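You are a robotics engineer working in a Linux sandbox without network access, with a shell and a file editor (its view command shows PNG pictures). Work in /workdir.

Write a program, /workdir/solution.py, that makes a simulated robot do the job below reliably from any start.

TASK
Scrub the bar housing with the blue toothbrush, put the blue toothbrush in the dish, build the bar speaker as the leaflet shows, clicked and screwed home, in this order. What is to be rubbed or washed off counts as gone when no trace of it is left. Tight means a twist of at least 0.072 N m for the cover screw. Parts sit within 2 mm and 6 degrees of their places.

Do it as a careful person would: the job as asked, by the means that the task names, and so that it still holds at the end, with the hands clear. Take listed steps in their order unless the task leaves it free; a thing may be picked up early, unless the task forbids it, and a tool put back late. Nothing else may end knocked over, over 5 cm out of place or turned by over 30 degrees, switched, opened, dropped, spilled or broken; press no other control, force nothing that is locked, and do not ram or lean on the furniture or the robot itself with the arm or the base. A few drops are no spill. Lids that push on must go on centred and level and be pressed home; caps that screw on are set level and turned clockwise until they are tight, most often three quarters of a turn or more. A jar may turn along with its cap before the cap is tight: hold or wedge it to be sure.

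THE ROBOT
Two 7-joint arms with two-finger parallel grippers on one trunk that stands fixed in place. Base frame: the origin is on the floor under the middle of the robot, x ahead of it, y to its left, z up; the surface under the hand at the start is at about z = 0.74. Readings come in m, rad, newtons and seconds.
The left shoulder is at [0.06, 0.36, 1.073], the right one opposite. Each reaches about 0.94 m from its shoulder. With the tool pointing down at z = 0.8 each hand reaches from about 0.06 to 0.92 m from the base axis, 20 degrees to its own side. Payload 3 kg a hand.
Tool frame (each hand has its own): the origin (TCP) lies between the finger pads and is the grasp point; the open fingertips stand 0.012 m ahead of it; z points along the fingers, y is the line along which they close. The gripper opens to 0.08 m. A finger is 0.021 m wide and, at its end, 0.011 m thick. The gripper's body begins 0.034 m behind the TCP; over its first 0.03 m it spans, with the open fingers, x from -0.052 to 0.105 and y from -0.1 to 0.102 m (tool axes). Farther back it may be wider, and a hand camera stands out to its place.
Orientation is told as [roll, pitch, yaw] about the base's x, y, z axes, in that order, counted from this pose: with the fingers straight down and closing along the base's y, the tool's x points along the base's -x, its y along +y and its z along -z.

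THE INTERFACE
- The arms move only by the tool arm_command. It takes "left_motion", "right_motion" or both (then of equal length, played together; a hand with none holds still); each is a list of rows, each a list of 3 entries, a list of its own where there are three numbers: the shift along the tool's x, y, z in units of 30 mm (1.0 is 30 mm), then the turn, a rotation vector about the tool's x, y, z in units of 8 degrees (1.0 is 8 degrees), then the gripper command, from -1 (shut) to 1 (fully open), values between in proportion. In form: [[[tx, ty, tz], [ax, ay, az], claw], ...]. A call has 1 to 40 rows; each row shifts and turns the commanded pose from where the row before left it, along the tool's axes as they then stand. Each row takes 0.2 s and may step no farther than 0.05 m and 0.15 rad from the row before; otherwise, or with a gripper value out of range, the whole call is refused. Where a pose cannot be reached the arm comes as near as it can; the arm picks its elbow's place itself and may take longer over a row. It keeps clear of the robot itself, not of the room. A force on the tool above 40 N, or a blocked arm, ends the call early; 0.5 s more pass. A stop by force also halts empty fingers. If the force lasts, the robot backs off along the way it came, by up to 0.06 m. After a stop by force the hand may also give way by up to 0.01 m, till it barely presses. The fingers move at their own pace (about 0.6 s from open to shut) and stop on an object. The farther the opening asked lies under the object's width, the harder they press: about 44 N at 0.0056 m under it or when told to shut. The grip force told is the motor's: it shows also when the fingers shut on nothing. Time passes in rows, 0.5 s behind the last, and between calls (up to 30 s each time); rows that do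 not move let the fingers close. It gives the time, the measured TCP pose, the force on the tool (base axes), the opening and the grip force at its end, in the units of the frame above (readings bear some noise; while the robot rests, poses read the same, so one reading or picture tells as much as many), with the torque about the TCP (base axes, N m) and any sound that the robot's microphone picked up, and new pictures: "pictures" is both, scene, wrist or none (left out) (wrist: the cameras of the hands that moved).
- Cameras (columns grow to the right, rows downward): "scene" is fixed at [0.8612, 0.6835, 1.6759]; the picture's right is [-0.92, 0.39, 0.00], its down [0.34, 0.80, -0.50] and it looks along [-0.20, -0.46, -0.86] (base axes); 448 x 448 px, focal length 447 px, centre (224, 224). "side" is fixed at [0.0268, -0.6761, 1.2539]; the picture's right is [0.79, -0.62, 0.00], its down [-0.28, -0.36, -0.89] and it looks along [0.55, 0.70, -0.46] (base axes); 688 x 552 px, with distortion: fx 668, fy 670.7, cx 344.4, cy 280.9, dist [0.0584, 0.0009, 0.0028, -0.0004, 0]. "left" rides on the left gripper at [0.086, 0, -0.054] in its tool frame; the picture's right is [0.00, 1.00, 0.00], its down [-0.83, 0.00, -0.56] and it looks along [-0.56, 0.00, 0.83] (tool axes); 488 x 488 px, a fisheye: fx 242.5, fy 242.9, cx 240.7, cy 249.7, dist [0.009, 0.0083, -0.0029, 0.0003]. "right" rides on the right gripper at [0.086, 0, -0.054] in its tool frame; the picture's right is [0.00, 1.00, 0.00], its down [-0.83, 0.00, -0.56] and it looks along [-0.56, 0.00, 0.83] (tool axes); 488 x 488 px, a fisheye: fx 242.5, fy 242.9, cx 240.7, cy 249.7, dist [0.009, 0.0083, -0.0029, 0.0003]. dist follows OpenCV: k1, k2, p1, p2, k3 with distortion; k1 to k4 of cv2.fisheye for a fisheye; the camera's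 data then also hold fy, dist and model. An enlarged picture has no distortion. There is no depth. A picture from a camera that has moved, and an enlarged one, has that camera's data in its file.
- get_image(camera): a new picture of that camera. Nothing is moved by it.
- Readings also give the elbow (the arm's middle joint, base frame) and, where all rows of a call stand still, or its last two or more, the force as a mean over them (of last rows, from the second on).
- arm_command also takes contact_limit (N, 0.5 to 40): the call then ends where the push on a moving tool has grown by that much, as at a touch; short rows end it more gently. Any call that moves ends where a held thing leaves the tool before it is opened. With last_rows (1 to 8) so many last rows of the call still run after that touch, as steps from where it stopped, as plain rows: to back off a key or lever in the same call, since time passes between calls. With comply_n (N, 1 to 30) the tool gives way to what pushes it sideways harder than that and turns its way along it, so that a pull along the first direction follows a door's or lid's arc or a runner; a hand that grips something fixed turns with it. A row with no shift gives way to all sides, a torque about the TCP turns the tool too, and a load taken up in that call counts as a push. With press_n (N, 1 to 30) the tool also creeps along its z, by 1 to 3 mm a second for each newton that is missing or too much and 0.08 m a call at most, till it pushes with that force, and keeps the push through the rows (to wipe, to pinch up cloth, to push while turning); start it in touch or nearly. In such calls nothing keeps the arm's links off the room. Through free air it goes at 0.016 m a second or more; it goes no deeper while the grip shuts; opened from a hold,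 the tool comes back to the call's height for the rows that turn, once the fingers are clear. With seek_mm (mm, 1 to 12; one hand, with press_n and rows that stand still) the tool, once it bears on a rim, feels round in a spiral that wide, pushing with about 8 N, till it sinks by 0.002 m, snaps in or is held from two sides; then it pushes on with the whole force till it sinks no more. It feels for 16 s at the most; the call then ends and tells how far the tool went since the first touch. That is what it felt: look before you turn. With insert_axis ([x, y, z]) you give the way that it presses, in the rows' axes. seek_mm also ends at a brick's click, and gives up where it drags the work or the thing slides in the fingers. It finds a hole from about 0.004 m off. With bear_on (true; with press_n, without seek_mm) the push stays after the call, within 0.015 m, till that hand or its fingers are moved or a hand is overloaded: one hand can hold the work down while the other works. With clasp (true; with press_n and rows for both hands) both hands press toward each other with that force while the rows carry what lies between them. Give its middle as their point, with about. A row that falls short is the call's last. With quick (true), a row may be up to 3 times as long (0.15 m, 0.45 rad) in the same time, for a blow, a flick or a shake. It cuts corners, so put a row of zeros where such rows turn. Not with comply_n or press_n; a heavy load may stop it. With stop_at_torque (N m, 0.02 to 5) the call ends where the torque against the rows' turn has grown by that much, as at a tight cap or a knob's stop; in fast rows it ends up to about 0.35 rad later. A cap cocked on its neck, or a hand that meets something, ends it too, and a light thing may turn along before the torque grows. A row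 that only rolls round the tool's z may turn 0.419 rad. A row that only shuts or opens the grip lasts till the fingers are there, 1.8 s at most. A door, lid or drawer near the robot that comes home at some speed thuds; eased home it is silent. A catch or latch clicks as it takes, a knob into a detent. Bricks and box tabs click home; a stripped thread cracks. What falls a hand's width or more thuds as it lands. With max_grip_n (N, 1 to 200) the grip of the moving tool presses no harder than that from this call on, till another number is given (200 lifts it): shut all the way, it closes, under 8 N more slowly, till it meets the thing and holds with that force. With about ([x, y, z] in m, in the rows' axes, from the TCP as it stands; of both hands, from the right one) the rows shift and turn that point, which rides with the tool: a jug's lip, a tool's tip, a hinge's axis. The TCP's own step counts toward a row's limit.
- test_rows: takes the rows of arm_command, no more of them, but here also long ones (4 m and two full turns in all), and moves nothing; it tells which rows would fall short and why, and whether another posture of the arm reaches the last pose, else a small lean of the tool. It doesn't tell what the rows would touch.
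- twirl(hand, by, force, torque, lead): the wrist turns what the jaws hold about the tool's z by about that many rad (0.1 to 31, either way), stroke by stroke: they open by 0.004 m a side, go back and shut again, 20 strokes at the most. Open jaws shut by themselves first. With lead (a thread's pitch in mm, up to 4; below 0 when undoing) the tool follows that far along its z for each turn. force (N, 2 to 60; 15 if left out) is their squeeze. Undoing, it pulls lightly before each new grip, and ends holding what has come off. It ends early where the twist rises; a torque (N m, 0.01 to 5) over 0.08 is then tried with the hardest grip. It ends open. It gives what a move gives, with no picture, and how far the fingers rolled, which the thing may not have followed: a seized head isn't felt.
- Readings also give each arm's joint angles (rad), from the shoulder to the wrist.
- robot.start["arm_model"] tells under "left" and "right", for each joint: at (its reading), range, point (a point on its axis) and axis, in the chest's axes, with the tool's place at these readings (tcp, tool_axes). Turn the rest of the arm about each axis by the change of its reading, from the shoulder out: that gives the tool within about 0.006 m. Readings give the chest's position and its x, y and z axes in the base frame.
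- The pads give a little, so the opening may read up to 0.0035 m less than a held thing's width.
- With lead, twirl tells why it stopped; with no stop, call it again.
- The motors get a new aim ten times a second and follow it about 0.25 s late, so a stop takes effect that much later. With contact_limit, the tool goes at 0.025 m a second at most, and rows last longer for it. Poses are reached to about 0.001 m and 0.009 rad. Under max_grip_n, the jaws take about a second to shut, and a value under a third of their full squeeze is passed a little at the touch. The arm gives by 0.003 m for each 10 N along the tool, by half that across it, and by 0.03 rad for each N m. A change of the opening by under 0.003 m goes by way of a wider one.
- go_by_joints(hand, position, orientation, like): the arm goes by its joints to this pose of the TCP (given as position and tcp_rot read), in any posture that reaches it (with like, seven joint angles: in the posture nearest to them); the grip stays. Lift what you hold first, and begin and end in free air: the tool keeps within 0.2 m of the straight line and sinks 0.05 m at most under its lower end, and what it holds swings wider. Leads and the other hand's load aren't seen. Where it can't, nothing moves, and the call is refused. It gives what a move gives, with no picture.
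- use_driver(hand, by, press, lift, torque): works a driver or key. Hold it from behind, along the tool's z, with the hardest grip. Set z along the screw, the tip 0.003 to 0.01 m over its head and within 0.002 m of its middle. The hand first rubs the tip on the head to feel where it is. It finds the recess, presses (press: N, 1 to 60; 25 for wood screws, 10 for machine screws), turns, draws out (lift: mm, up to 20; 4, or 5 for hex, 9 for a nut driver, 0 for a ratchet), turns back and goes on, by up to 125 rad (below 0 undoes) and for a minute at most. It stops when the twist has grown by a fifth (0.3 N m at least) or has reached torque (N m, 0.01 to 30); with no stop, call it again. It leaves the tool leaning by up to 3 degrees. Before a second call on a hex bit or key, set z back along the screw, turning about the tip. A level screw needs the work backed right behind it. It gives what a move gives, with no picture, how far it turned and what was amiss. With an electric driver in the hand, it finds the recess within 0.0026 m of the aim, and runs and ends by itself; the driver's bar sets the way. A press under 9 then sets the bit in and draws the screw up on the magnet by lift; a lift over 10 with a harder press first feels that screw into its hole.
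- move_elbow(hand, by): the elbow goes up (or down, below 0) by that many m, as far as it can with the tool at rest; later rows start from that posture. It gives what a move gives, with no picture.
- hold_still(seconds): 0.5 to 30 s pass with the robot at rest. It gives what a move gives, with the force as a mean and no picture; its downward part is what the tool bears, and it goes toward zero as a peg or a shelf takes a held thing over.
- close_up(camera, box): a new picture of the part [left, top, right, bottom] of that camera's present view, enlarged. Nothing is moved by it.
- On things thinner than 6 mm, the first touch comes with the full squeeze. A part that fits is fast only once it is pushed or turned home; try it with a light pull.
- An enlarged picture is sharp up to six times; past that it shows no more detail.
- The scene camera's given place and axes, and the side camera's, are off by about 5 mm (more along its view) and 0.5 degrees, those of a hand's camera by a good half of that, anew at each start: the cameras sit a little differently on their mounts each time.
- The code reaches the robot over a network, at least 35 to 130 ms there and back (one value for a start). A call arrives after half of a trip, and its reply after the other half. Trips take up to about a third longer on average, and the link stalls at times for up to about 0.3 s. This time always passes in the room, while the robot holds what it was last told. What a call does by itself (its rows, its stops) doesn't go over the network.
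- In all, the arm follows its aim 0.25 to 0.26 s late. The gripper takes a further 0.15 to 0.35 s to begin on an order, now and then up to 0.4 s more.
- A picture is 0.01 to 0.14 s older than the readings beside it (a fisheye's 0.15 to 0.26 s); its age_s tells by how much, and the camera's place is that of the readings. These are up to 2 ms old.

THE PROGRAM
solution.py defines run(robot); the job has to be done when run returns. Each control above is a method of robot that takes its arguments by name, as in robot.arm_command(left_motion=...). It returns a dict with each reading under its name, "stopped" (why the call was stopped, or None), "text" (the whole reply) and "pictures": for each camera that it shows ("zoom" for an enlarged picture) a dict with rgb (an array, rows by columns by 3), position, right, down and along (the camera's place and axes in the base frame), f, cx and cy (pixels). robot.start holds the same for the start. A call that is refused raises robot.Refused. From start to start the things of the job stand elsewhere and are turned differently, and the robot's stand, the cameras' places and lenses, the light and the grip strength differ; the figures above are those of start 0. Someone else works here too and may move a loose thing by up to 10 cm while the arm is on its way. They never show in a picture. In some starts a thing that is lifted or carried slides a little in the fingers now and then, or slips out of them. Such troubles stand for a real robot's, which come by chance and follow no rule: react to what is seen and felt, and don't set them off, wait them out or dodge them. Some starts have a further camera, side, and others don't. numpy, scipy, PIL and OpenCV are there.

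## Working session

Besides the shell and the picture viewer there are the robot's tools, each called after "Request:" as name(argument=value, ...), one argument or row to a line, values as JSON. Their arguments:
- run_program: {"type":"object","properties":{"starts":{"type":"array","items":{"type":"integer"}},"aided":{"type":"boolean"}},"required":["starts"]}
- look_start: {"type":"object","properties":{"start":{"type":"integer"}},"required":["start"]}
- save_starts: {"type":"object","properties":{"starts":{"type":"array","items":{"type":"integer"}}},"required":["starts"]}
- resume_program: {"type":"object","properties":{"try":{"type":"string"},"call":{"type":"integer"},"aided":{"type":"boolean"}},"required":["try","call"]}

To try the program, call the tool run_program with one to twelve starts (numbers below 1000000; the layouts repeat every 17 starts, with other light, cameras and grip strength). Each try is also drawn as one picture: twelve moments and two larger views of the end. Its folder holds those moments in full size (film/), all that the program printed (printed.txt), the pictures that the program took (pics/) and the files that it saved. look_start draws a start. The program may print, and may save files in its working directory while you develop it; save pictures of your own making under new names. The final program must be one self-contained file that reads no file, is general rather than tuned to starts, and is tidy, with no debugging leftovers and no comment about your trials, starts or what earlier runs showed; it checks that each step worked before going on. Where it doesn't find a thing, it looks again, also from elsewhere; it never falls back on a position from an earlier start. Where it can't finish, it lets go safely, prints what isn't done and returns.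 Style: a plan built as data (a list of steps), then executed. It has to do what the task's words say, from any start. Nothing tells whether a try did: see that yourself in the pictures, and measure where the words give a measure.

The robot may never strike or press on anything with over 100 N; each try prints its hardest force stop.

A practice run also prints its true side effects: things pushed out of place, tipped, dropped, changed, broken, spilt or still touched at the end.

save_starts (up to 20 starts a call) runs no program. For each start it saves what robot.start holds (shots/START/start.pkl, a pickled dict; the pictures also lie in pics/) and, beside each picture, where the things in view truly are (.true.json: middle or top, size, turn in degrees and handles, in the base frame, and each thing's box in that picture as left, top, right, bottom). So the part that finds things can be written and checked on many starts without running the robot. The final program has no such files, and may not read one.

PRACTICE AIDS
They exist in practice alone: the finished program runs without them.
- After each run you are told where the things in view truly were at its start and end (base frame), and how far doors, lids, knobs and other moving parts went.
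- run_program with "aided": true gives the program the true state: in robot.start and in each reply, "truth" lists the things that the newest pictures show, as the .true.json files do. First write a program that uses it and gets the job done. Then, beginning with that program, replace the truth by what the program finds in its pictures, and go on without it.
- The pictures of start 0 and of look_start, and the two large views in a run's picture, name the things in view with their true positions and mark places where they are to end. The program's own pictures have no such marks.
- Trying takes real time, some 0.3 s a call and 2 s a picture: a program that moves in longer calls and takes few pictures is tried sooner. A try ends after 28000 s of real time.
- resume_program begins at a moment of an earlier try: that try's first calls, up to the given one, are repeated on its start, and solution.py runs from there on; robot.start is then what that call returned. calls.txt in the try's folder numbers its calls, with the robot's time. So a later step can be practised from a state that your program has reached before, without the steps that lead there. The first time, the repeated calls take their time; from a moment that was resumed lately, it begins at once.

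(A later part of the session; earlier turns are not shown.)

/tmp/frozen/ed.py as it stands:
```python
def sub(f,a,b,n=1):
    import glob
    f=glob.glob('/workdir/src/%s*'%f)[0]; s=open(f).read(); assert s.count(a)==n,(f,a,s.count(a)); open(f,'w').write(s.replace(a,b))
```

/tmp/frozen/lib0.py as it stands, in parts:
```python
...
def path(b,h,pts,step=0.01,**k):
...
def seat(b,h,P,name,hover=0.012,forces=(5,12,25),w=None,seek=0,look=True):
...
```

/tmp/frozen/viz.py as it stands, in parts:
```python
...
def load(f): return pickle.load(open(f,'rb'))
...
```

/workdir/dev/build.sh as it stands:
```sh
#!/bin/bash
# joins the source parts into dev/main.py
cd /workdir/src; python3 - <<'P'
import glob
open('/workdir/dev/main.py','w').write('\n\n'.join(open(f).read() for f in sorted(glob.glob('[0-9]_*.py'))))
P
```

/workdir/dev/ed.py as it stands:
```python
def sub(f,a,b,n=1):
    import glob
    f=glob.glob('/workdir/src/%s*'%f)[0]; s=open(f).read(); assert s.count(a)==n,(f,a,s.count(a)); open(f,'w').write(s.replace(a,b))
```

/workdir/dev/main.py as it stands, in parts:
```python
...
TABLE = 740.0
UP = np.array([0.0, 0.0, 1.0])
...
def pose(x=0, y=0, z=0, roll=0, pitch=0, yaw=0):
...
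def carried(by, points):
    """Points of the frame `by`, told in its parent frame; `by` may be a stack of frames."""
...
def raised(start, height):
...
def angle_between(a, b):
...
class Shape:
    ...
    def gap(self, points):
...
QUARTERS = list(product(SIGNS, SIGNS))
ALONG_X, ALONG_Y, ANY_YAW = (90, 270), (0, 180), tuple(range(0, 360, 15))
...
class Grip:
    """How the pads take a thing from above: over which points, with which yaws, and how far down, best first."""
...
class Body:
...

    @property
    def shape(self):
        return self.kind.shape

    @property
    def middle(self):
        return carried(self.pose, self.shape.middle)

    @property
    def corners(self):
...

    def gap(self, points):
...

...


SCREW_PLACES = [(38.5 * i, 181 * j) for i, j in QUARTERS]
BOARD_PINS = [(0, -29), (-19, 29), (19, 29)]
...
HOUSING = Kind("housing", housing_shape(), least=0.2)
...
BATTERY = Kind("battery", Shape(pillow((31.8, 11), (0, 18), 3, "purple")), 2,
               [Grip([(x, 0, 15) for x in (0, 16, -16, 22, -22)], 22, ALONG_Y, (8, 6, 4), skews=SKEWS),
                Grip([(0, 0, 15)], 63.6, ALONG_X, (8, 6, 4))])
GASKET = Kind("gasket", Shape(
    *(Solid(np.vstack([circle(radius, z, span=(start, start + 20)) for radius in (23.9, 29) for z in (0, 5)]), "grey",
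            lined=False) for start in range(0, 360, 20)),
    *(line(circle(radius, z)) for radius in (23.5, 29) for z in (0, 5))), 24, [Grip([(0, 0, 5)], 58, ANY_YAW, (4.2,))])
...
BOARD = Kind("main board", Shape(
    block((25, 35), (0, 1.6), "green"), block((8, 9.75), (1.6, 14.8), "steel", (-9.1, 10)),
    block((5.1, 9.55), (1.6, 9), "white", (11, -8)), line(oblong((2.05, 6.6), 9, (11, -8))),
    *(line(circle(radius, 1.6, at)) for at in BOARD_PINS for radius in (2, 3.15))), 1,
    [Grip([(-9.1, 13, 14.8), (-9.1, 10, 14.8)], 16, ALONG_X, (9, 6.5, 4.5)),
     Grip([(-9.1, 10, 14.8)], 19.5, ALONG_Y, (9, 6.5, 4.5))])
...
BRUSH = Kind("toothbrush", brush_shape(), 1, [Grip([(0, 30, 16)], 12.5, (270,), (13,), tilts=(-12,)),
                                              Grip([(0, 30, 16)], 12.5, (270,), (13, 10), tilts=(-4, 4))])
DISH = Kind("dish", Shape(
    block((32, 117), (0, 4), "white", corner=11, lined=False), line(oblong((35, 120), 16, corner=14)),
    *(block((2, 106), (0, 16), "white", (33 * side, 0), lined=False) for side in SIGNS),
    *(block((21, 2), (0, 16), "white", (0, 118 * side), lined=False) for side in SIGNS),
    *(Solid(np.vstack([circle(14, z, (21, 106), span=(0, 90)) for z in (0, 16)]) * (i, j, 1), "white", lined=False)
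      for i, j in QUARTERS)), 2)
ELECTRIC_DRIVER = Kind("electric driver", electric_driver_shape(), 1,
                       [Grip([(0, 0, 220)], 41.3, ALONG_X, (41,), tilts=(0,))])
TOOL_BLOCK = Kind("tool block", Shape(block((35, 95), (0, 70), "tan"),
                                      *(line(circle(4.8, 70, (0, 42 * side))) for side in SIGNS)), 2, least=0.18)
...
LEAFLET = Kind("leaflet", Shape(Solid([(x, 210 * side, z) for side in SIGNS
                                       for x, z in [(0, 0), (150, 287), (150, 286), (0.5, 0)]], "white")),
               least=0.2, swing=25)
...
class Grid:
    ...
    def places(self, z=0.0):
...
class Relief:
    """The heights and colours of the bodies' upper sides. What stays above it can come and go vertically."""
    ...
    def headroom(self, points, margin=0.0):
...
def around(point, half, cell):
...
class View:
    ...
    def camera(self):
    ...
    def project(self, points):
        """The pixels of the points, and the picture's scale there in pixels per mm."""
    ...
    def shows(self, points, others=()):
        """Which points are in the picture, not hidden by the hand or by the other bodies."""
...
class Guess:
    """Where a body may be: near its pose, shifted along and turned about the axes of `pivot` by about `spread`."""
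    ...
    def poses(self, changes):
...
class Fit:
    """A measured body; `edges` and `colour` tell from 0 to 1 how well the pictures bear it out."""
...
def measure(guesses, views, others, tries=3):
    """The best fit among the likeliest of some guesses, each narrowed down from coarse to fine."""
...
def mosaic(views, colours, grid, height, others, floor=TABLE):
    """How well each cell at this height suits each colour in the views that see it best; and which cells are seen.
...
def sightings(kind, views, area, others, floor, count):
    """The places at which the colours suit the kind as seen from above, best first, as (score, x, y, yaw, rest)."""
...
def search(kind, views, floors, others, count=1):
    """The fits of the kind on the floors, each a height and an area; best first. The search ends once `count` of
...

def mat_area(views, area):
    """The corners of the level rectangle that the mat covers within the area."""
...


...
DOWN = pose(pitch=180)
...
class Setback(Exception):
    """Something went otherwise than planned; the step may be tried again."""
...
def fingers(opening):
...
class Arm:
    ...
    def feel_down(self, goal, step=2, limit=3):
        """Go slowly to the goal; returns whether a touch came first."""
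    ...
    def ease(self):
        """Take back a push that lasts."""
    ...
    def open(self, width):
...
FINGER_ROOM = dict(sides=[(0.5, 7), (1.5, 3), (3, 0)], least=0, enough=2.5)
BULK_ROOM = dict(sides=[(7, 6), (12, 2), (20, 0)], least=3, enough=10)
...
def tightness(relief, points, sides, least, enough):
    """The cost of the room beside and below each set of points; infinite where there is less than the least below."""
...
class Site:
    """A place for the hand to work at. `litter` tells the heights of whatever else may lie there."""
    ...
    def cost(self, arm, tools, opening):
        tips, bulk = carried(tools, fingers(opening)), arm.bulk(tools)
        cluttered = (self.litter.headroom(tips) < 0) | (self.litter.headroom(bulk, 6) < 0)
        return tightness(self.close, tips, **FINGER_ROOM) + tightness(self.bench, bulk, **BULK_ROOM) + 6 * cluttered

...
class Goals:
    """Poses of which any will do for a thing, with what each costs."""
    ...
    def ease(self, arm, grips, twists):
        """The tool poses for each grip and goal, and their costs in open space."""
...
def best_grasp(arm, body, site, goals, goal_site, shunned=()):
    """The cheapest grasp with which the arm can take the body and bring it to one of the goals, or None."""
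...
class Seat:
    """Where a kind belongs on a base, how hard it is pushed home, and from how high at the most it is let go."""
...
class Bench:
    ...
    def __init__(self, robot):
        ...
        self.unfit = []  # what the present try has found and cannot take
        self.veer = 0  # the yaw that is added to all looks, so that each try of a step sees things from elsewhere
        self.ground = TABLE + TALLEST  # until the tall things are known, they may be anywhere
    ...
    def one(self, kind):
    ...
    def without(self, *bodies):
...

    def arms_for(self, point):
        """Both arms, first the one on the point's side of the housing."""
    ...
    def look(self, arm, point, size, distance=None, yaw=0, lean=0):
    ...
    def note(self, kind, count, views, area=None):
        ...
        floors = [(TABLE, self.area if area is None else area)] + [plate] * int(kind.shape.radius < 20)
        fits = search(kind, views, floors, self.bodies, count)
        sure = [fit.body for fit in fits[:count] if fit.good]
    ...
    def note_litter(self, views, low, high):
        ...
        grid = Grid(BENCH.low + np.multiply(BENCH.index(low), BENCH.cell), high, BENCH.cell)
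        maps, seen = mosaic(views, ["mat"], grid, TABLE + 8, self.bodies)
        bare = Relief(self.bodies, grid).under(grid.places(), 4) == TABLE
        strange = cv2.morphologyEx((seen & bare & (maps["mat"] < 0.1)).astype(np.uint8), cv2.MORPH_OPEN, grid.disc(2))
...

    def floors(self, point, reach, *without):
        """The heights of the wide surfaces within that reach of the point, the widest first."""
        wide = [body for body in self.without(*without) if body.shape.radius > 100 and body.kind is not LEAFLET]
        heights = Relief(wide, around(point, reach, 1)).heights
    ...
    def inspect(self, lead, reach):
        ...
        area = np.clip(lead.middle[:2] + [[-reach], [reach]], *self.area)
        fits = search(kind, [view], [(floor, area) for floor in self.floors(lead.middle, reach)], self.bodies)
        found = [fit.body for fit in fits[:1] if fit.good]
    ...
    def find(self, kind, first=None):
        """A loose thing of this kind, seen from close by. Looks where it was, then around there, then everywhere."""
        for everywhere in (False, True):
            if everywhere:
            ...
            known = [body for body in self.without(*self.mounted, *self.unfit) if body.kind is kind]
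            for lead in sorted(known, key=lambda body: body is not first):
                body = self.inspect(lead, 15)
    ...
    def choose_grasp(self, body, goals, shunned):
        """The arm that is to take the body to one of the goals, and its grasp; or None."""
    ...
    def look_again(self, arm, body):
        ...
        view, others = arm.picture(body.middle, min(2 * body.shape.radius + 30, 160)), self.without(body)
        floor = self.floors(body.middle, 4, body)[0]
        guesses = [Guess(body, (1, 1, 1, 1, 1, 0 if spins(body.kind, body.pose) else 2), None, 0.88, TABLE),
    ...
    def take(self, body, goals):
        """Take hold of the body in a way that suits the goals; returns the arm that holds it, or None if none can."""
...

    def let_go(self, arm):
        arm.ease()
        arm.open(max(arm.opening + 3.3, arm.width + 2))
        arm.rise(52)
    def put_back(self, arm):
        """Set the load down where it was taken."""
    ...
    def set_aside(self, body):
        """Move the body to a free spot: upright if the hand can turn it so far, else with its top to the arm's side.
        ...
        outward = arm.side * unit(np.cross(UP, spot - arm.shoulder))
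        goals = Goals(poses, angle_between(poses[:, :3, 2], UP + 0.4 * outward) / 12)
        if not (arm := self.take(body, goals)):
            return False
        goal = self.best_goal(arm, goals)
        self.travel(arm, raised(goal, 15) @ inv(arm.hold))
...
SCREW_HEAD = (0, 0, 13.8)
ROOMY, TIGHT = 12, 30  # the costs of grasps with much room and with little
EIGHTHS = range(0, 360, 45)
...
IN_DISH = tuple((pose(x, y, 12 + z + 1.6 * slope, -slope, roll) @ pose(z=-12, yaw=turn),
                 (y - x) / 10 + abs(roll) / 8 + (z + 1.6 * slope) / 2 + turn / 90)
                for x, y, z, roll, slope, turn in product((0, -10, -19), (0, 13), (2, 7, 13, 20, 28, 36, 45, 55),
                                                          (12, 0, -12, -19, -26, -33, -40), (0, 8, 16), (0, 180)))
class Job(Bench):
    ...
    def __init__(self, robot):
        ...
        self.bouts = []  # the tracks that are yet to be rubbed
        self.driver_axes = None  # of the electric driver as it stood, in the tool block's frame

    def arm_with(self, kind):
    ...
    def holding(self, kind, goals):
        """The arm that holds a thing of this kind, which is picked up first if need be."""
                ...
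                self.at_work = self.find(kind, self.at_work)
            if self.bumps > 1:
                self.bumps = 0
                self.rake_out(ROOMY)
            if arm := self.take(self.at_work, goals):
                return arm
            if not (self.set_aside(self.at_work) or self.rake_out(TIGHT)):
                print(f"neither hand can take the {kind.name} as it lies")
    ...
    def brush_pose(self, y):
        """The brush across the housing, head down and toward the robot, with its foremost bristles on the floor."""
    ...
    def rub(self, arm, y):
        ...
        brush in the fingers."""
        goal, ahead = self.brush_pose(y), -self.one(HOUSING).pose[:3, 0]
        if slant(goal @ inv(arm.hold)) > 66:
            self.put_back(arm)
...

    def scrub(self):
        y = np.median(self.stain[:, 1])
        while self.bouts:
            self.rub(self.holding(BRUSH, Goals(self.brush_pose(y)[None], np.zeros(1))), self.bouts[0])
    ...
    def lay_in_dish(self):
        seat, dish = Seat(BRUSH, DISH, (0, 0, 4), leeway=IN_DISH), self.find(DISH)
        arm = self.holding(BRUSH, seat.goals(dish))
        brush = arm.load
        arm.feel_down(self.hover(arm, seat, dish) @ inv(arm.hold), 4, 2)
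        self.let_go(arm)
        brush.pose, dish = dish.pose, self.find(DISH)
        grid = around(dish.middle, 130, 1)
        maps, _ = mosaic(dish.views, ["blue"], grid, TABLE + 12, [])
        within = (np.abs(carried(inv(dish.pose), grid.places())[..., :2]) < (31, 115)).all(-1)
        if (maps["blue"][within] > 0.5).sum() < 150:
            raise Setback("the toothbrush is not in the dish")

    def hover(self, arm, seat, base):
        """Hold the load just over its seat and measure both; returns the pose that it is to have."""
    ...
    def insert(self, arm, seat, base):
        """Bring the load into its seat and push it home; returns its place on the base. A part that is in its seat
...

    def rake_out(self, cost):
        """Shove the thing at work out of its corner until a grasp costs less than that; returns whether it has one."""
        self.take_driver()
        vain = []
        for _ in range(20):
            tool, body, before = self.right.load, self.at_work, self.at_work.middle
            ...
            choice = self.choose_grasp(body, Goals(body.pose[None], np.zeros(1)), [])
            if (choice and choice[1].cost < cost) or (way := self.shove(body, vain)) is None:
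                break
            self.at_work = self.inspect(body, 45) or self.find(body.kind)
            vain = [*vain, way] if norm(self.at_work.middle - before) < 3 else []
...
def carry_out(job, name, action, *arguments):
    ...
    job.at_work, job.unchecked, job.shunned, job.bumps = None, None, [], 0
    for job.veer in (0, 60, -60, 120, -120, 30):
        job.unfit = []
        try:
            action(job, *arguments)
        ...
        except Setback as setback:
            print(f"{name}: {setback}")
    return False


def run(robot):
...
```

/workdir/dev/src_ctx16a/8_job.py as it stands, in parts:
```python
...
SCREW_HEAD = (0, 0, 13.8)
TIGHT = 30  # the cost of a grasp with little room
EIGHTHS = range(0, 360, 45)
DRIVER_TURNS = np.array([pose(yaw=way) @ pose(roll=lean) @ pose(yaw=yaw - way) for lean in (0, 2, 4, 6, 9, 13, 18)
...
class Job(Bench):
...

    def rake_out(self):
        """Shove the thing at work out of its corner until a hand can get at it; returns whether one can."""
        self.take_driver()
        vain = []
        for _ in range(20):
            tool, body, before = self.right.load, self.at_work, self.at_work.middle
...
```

```bash
cd /workdir; export OMP_NUM_THREADS=1; cp dev/main.py /tmp/main_old.py; python3 - <<'E'
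import sys; sys.path.insert(0,'dev')
from ed import sub
# held things do not count among those that stand on the bench
sub('7', '''    def arms_for(self, point):''', '''    @property
    def settled(self):
        return self.without(self.left.load, self.right.load)

    @property
    def time_left(self):
        return self.deadline - max(arm.reading["time_s"] for arm in (self.left, self.right))

    def arms_for(self, point):''')
sub('7', "        self.veer = 0  #", "        self.deadline = 0  # of the present step, by the robot's clock\n        self.veer = 0  #")
sub('7', "fits = search(kind, views, floors, self.bodies, count)", "fits = search(kind, views, floors, self.settled, count)")
sub('7', 'grid, TABLE + 8, self.bodies)\n        bare = Relief(self.bodies, grid)', 'grid, TABLE + 8, self.settled)\n        bare = Relief(self.settled, grid)')
sub('7', "wide = [body for body in self.without(*without) if body.shape.radius > 100 and body.kind is not LEAFLET]",
 "wide = [body for body in self.settled if body.shape.radius > 100 and body.kind not in (LEAFLET, kind)]")
sub('7', "def floors(self, point, reach, *without):", "def floors(self, kind, point, reach):")
sub('7', '"""The heights of the wide surfaces within that reach of the point, the widest first."""', '"""The heights of the wide surfaces that the kind may lie on within that reach of the point, widest first."""')
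sub('7', "for floor in self.floors(lead.middle, reach)], self.bodies)", "for floor in self.floors(kind, lead.middle, reach)], self.settled)")
sub('7', "self.floors(body.middle, 4, body)[0]", "self.floors(body.kind, body.middle, 4)[0]")
sub('7', '''        """A loose thing of this kind, seen from close by. Looks where it was, then around there, then everywhere."""
''', '''        """A loose thing of this kind, seen from close by; those by the tool block come last. Looks where it was,
        then around there, then everywhere."""
        stand = self.one(TOOL_BLOCK)
''')
sub('7', "key=lambda body: body is not first):", "key=lambda body: (body is not first, -stand.gap(body.middle))):")
# release
sub('7', '''    def let_go(self, arm):
        arm.ease()
        arm.open(max(arm.opening + 3.3, arm.width + 2))''', '''    def let_go(self, arm):
        arm.ease()
        arm.open(64 if arm.load.kind is ELECTRIC_DRIVER else max(arm.opening + 3.3, arm.width + 2))''')
# upright first
sub('7', '''        goals = Goals(poses, angle_between(poses[:, :3, 2], UP + 0.4 * outward) / 12)
        if not (arm := self.take(body, goals)):
            return False
''', '''        costs = angle_between(poses[:, :3, 2], UP + 0.4 * outward) / 12
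        for goals in (Goals(poses[:24], costs[:24]), Goals(poses, costs))[:len(body.kind.rests)]:
            if arm := self.take(body, goals):
                break
        else:
            return False
''')
sub('2', "SCREW_PLACES = [(38.5 * i, 181 * j) for i, j in QUARTERS]", "SCREW_PLACES = [(-38.5 * i, -181 * j) for i, j in QUARTERS]  # the easiest for the right arm last")
sub('6', "(self.litter.headroom(tips) < 0)", "(self.litter.headroom(tips, 2) < 0)")
sub('6', "+ 6 * cluttered", "+ 8 * cluttered")
# bumps and patience
sub('8', "ROOMY, TIGHT = 12, 30  # the costs of grasps with much room and with little", "TIGHT = 30  # the cost of a grasp with little room\nPATIENCE = 1000  # seconds for a step, after which no further try is begun")
sub('8', """            if self.bumps > 1:
                self.bumps = 0
                self.rake_out(ROOMY)
""", """            if self.bumps > 2:
                self.rake_out()
""")
sub('8', "            if not (self.set_aside(self.at_work) or self.rake_out(TIGHT)):", "            if self.time_left < 0:\n                break\n            if not (self.set_aside(self.at_work) or self.rake_out()):")
sub('8', '''    def rake_out(self, cost):
        """Shove the thing at work out of its corner until a grasp costs less than that; returns whether it has one."""
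        self.take_driver()
        vain = []
        for _ in range(20):''', '''    def rake_out(self):
        """Shove the thing at work out of its corner until a hand can get at it; returns whether one can."""
        self.take_driver()
        vain = []
        for _ in range(30):''')
sub('8', '''            if (choice and choice[1].cost < cost) or (way := self.shove(body, vain)) is None:
                break
''', '''            roomy, self.bumps = choice and choice[1].cost < TIGHT and not self.bumps, 0
            if roomy or self.time_left < 0 or (way := self.shove(body, vain)) is None:
                break
''')
sub('8', '''    for job.veer in (0, 60, -60, 120, -120, 30):
        job.unfit = []
''', '''    job.deadline += PATIENCE - job.time_left
    for job.veer in (0, 60, -60, 120, -120, 30, -30, 90):
        job.unfit = []
''')
sub('8', '''            print(f"{name}: {setback}")
''', '''            print(f"{name}: {setback}")
        if job.time_left < 0:
            break
''')
# the fallen brush
sub('2', '''Grip([(0, 30, 16)], 12.5, (270,), (13, 10), tilts=(-4, 4))])''', '''Grip([(0, 30, 16)], 12.5, (270,), (13, 10), tilts=(-4, 4)),
                                              Grip([(0, y, 16) for y in (15, 0, 30, 45, 60, -15)], 12, ALONG_X,
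                                                   (10, 8, 6.5), tilts=(0, 8, -8, 16, -16))])''')
sub('8', "        self.driver_axes = None", "        self.brush_rest = None  # the toothbrush's pose where it was taken\n        self.driver_axes = None")
sub('8', '''        goal, ahead = self.brush_pose(y), -self.one(HOUSING).pose[:3, 0]
''', '''        goal, ahead, self.brush_rest = self.brush_pose(y), -self.one(HOUSING).pose[:3, 0], arm.origin
''')
sub('8', '''    def scrub(self):
        y = np.median(self.stain[:, 1])
''', '''    def recover_brush(self):
        """If the toothbrush has fallen, lay it back on its rest. With its bristles not down, no bout is planned."""
        brush = next((body for body in self.settled if body.kind is BRUSH), None)
        if not brush or self.brush_rest is None or norm((brush.pose - self.brush_rest)[:3, 3]) < 15:
            return
        point = np.r_[brush.middle[:2], TABLE + 20]
        views = [self.look(self.arms_for(point)[0], point, 330, 300, yaw, 25) for yaw in (75, -75)]
        fit = fallen_brush(views, point[:2] + [[-110], [110]], self.without(brush))
        if fit.good:
            axis = fit.body.pose @ pose(z=12)
            roll = np.degrees(np.arctan2(-axis[2, 0], axis[2, 2]))
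            brush.pose, brush.views = axis @ pose(pitch=-roll) @ pose(z=-12), tuple(views)
            self.bouts *= abs(roll) < 35
            if not (arm := self.take(brush, Goals(self.brush_rest[None], np.zeros(1)))):
                raise Setback("neither hand can take the toothbrush as it has fallen")
            arm.origin = self.brush_rest
            self.put_back(arm)

    def scrub(self):
        y = np.median(self.stain[:, 1])
        self.recover_brush()
''')
sub('8', '''        seat, dish = Seat(BRUSH, DISH, (0, 0, 4), leeway=IN_DISH), self.find(DISH)
        arm = self.holding(BRUSH, seat.goals(dish))
        brush = arm.load
        arm.feel_down(self.hover(arm, seat, dish) @ inv(arm.hold), 4, 2)
        self.let_go(arm)
        brush.pose, dish = dish.pose, self.find(DISH)
        grid = around(dish.middle, 130, 1)
        maps, _ = mosaic(dish.views, ["blue"], grid, TABLE + 12, [])
        within = (np.abs(carried(inv(dish.pose), grid.places())[..., :2]) < (31, 115)).all(-1)
        if (maps["blue"][within] > 0.5).sum() < 150:
            raise Setback("the toothbrush is not in the dish")
''', '''        seat, dish = Seat(BRUSH, DISH, (0, 0, 4), leeway=IN_DISH), self.find(DISH)
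        if self.arm_with(BRUSH) or not holds_brush(dish):
            self.recover_brush()
            arm = self.holding(BRUSH, seat.goals(dish))
            arm.feel_down(self.hover(arm, seat, dish) @ inv(arm.hold), 4, 2)
            self.let_go(arm)
        for brush in (body for body in self.bodies if body.kind is BRUSH):
            brush.pose = dish.pose
        if not holds_brush(self.find(DISH)):
            raise Setback("the toothbrush is not in the dish")
''')
sub('4', '''def mat_area(views, area):''', '''def fallen_brush(views, area, others):
    """The fit of a toothbrush that may lie on other things, and on any of its sides."""
    guesses = [Guess(Body(BRUSH, pose(x, y, TABLE + z, yaw=yaw + flip)), (4, 4, 4, 3, 3, 3))
               for _, x, y, yaw, _ in sightings(BRUSH, views, area, [], TABLE + 10, 2)
               for flip in (0, 180) for z in (-3, 10, 23)]
    if not guesses:
        return Fit(Body(BRUSH, pose()))
    axis = measure(guesses, views, others, 5).body.pose @ pose(z=12)
    return measure([Guess(Body(BRUSH, axis @ pose(pitch=roll) @ pose(z=-12)), (1, 1, 1, 1, 10, 1), axis)
                    for roll in range(0, 360, 45)], views, others, 8)


def holds_brush(dish):
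    """Whether the dish's pictures show the toothbrush's blue patches inside it."""
    grid = around(dish.middle, 130, 1)
    within = (np.abs(carried(inv(dish.pose), grid.places())[..., :2]) < (31, 115)).all(-1)
    return (mosaic(dish.views, ["blue"], grid, TABLE + 12, [])[0]["blue"][within] > 0.5).sum() > 150


def mat_area(views, area):''')
E
bash dev/build.sh; python3 dev/check.py; grep -n "QUARTERS\|SCREW_PLACES" src/*.py | cut -c1-140; cat > /tmp/t5.py <<'E'
import sys; sys.path.insert(0,'/workdir/dev')
import wrap; from wrap import *
d='/workdir/runs/068_start40'; job=pickle.load(open(f'{d}/s02.pkl','rb'))[0]; V=lambda n:pickle.load(open(f'{d}/v/v{n:03d}.pkl','rb'))
p=np.array([490,7,TABLE+25.]); ok=[]
for n in range(27,66):
    v=V(n); pts=p+np.array([[-95,0,0],[95,0,0],[0,0,0]])
    if v.shows(pts).all(): ok.append(n); print(n,np.round(v.camera[:3,3]-p),'%.1f'%v.project(p)[1])
oth=[b for b in job.bodies if b.kind is not BRUSH]
for a,b in list(combinations(ok,2))[:5]:
    t=time.time(); f=fallen_brush([V(a),V(b)],np.array([464,9])+np.array([[-110],[110]]),oth); print(a,b,xyz(f.body.pose),'e%.2f c%.2f'%(f.edges,f.colour),'%.0f'%(time.time()-t))
pickle.dump(f.body.pose,open('/tmp/fb.pkl','wb'))
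E
python3 /tmp/t5.py
```

```text
long lines []
src/2_things.py:20:QUARTERS = list(product(SIGNS, SIGNS))
src/2_things.py:76:SCREW_PLACES = [(-38.5 * i, -181 * j) for i, j in QUARTERS]  # the easiest for the right arm last
src/2_things.py:90:    for i, j in QUARTERS:
src/2_things.py:98:    for at in SCREW_PLACES:
src/2_things.py:143:    *(drum(3.5, (7.2, 8.6), "steel", (52 * i, 210 * j)) for i, j in QUARTERS)))
src/2_things.py:175:    *(line(circle(3.4, 6.7, at)) for at in SCREW_PLACES), *(line(circle(4.4, 27.3, (0, 181 * side))) for side in SIGNS),
src/2_things.py:195:      for i, j in QUARTERS)), 2)
src/8_job.py:382:    *mounting(SCREW, COVER, *((*place, SCREW_SET) for place in SCREW_PLACES), push=2),
src/8_job.py:383:    *(("tighten a cover screw", Job.tighten, place) for place in SCREW_PLACES),
27 [-21.   4. 292.] 1.2
30 [ 131. -332.  309.] 0.8
33 [ -2.   1. 204.] 1.8
43 [-33.  93. 349.] 1.4
52 [  3.  -0. 215.] 1.7
55 [ 219. -282.  308.] 0.8
62 [-31.   2. 341.] 1.3
27 30 [   0.    0. -740.    0.    0.    0.] e0.00 c0.00 1
27 33 [   0.    0. -740.    0.    0.    0.] e0.00 c0.00 1
27 43 [   0.    0. -740.    0.    0.    0.] e0.00 c0.00 1
27 52 [   0.    0. -740.    0.    0.    0.] e0.00 c0.00 1
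27 55 [   0.    0. -740.    0.    0.    0.] e0.00 c0.00 1
```

```bash
cd /workdir; export OMP_NUM_THREADS=1; python3 - <<'E'
import sys; sys.path.insert(0,'dev')
from ed import sub
sub('4', "    relief = Relief(others, grid)\n    taken", "    relief = Relief(others, grid, TABLE if others else floor)\n    taken")
sub('4', "sightings(BRUSH, views, area, [], TABLE + 10, 2)", "sightings(BRUSH, views[:1], area, [], TABLE + 10, 2)")
sub('4', '"""The fit of a toothbrush that may lie on other things, and on any of its sides."""', '"""The fit of a toothbrush that may lie on other things, and on any of its sides. The first view is from above."""')
sub('8', "views = [self.look(self.arms_for(point)[0], point, 330, 300, yaw, 25) for yaw in (75, -75)]", "arm = self.arms_for(point)[0]\n        views = [self.look(arm, point, 350, 300, yaw, lean) for yaw, lean in [(0, 0), (75, 25), (-75, 25)]]")
E
bash dev/build.sh; python3 dev/check.py; sed -i 's/list(combinations(ok,2))\[:5\]/[(27,43),(62,30),(62,43),(33,55)]/' /tmp/t5.py; cat >> /tmp/t5.py <<'E'
brush=job.one(BRUSH); rest=brush.pose.copy()
for T in [f.body.pose, pose(500,250,TABLE-3,2.4,0,-40), f.body.pose@pose(z=-1.5)]:
    brush.pose=T
    class R: start=pickle.load(open('/workdir/shots/6/start.pkl','rb'))
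    for a in (job.left,job.right): a.reading=R.start
    t=time.time(); c=job.choose_grasp(brush,Goals(rest[None],np.zeros(1)),[])
    print(c and (c[0].name,xyz(raised(c[1].before@DOWN,TABLE)),c[1].cost),time.time()-t)
E
python3 /tmp/t5.py | tail -7
```

```text
long lines []
27 43 [495.4   5.8  27.4  -2.2  -6.5 -90.1] e0.77 c0.93 3
62 30 [496.5   7.1  24.4  -2.2   0.6 -90.6] e0.63 c0.89 3
62 43 [495.5   5.7  26.8  -2.6  -6.1 -90.2] e0.73 c0.93 3
33 55 [494.9   6.   25.   -2.   -3.3 -90.2] e0.72 c0.92 3
('right', array([ -1.4, -16.1,  19.8, -10. ,  -8. ,  90. ]), np.float64(31.20830532299226)) 1.1373298168182373
('left', array([  0. ,  63.5,  18. ,   0. ,  -0. , -90. ]), np.float64(17.763370098088348)) 0.6246249675750732
('right', array([ -1.4, -16.1,  19.8, -10. ,  -8. ,  90. ]), np.float64(31.208875549197128)) 1.0623149871826172
```

```bash
cd /workdir; export OMP_NUM_THREADS=1; python3 - <<'E'
import sys; sys.path.insert(0,'dev')
from ed import sub
sub('2', "for y in (15, 0, 30, 45, 60, -15)]", "for y in (15, 0, 30, 45, 60)]")
sub('7', '''        for arm in self.arms_for(body.middle):
            if grasp := best_grasp(arm, body, site, goals, goal_site, shunned):
                return arm, grasp
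''', '''        choice, least = None, np.inf
        for arm in self.arms_for(body.middle):
            grasp = least > 20 and best_grasp(arm, body, site, goals, goal_site, shunned)
            if grasp and grasp.cost < least:
                choice, least = (arm, grasp), grasp.cost
        return choice
''')
E
bash dev/build.sh; python3 /tmp/t5.py | tail -3; cat > /tmp/t6.py <<'E'
import sys; sys.path.insert(0,'/workdir/dev')
import wrap; from wrap import *
def old_cost(self, arm, tools, opening):
    tips, bulk = carried(tools, fingers(opening)), arm.bulk(tools)
    cluttered = (self.litter.headroom(tips) < 0) | (self.litter.headroom(bulk, 6) < 0)
    return tightness(self.close, tips, **FINGER_ROOM) + tightness(self.bench, bulk, **BULK_ROOM) + 6 * cluttered
new_cost=Site.cost
for s in sys.argv[1:]:
    d=glob.glob(f'/workdir/runs/068_start{s}')[0]; job=pickle.load(open(sorted(glob.glob(d+'/s*.pkl'))[1],'rb'))[0]
    class R: start=pickle.load(open(f'/workdir/shots/{int(s)%17}/start.pkl','rb'))
    for a in (job.left,job.right): a.reading=R.start
    H=job.one(HOUSING)
    for kind,goals in [(BRUSH,Goals(job.brush_pose(-55)[None],np.zeros(1))),(GASKET,PLAN[5][2].goals(H)),(BOARD,PLAN[7][2].goals(H)),(BATTERY,PLAN[4][2].goals(H))]:
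        b=[b for b in job.bodies if b.kind is kind][0]; out=[]
        for c in (old_cost,new_cost):
            Site.cost=c; ch=job.choose_grasp(b,goals,[]); out.append(ch and '%s %s %.1f'%(ch[0].name[0],xyz(raised(ch[1].before@DOWN,TABLE)).round().astype(int),ch[1].cost))
        print(s,kind.name,out[0],'' if out[0]==out[1] else '-> %s'%out[1],flush=True)
E
(python3 /tmp/t6.py 40 62 43 > /tmp/o1 2>&1 & python3 /tmp/t6.py 19 30 39 > /tmp/o2 2>&1; wait); cat /tmp/o1 /tmp/o2
```

```text
('left', array([ -0. ,  29.5,  18. ,   0. ,   4. , -90. ]), np.float64(11.204843459917786)) 0.9016633033752441
('left', array([  0. ,  63.5,  18. ,   0. ,  -0. , -90. ]), np.float64(17.763370098088348)) 0.6004016399383545
('left', array([  0. ,  16. ,  17.9,   0. ,  -8. , -90. ]), np.float64(16.40008079323833)) 0.9413418769836426
40 toothbrush l [  0  31  15   0 -12 -90] 5.2 
40 gasket l [  0   0  13   0   0 -60] 0.3 
40 main board r [-9 16 20  0  0 90] 2.8 
40 battery r [-16   0  23   0   0 180] 11.3 
62 toothbrush l [  0  31  15   5 -12 -90] 11.7 
62 gasket l [  0   0  13   0   0 -45] 0.1 -> l [  0   0  13   0   0 -60] 0.1
62 main board r [ -9  15  18   0 -10  90] 3.4 
62 battery r [16  0 23  0  0  0] 10.3 
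43 toothbrush l [  0  31  15   0 -12 -90] 5.1 
43 gasket l [  0   0  13   0   0 -60] 0.2 
43 main board r [-9 15 22  0 10 90] 5.9 
43 battery r [-16   0  23   0   0 180] 10.3 
19 toothbrush l [  0  31  15   5 -12 -90] 10.6 
19 gasket l [  0   0  13   0   0 -45] 0.1 
19 main board r [-9 16 20  0  0 90] 3.2 
19 battery r [-16   0  23   0   0 180] 10.2 
30 toothbrush l [  0  31  15   0 -12 -90] 5.0 
30 gasket l [  0   0  13   0   0 -60] 0.1 
30 main board r [-9 16 20  0  0 90] 4.4 
30 battery r [16  0 23  0  0  0] 10.3 
39 toothbrush l [  0  31  15   0 -12 -90] 7.5 
39 gasket l [  0   0  13   0   0 -60] 0.2 
39 main board r [-9 16 20  0  0 90] 3.0 
39 battery r [16  0 23  0  0  0] 10.2 
```

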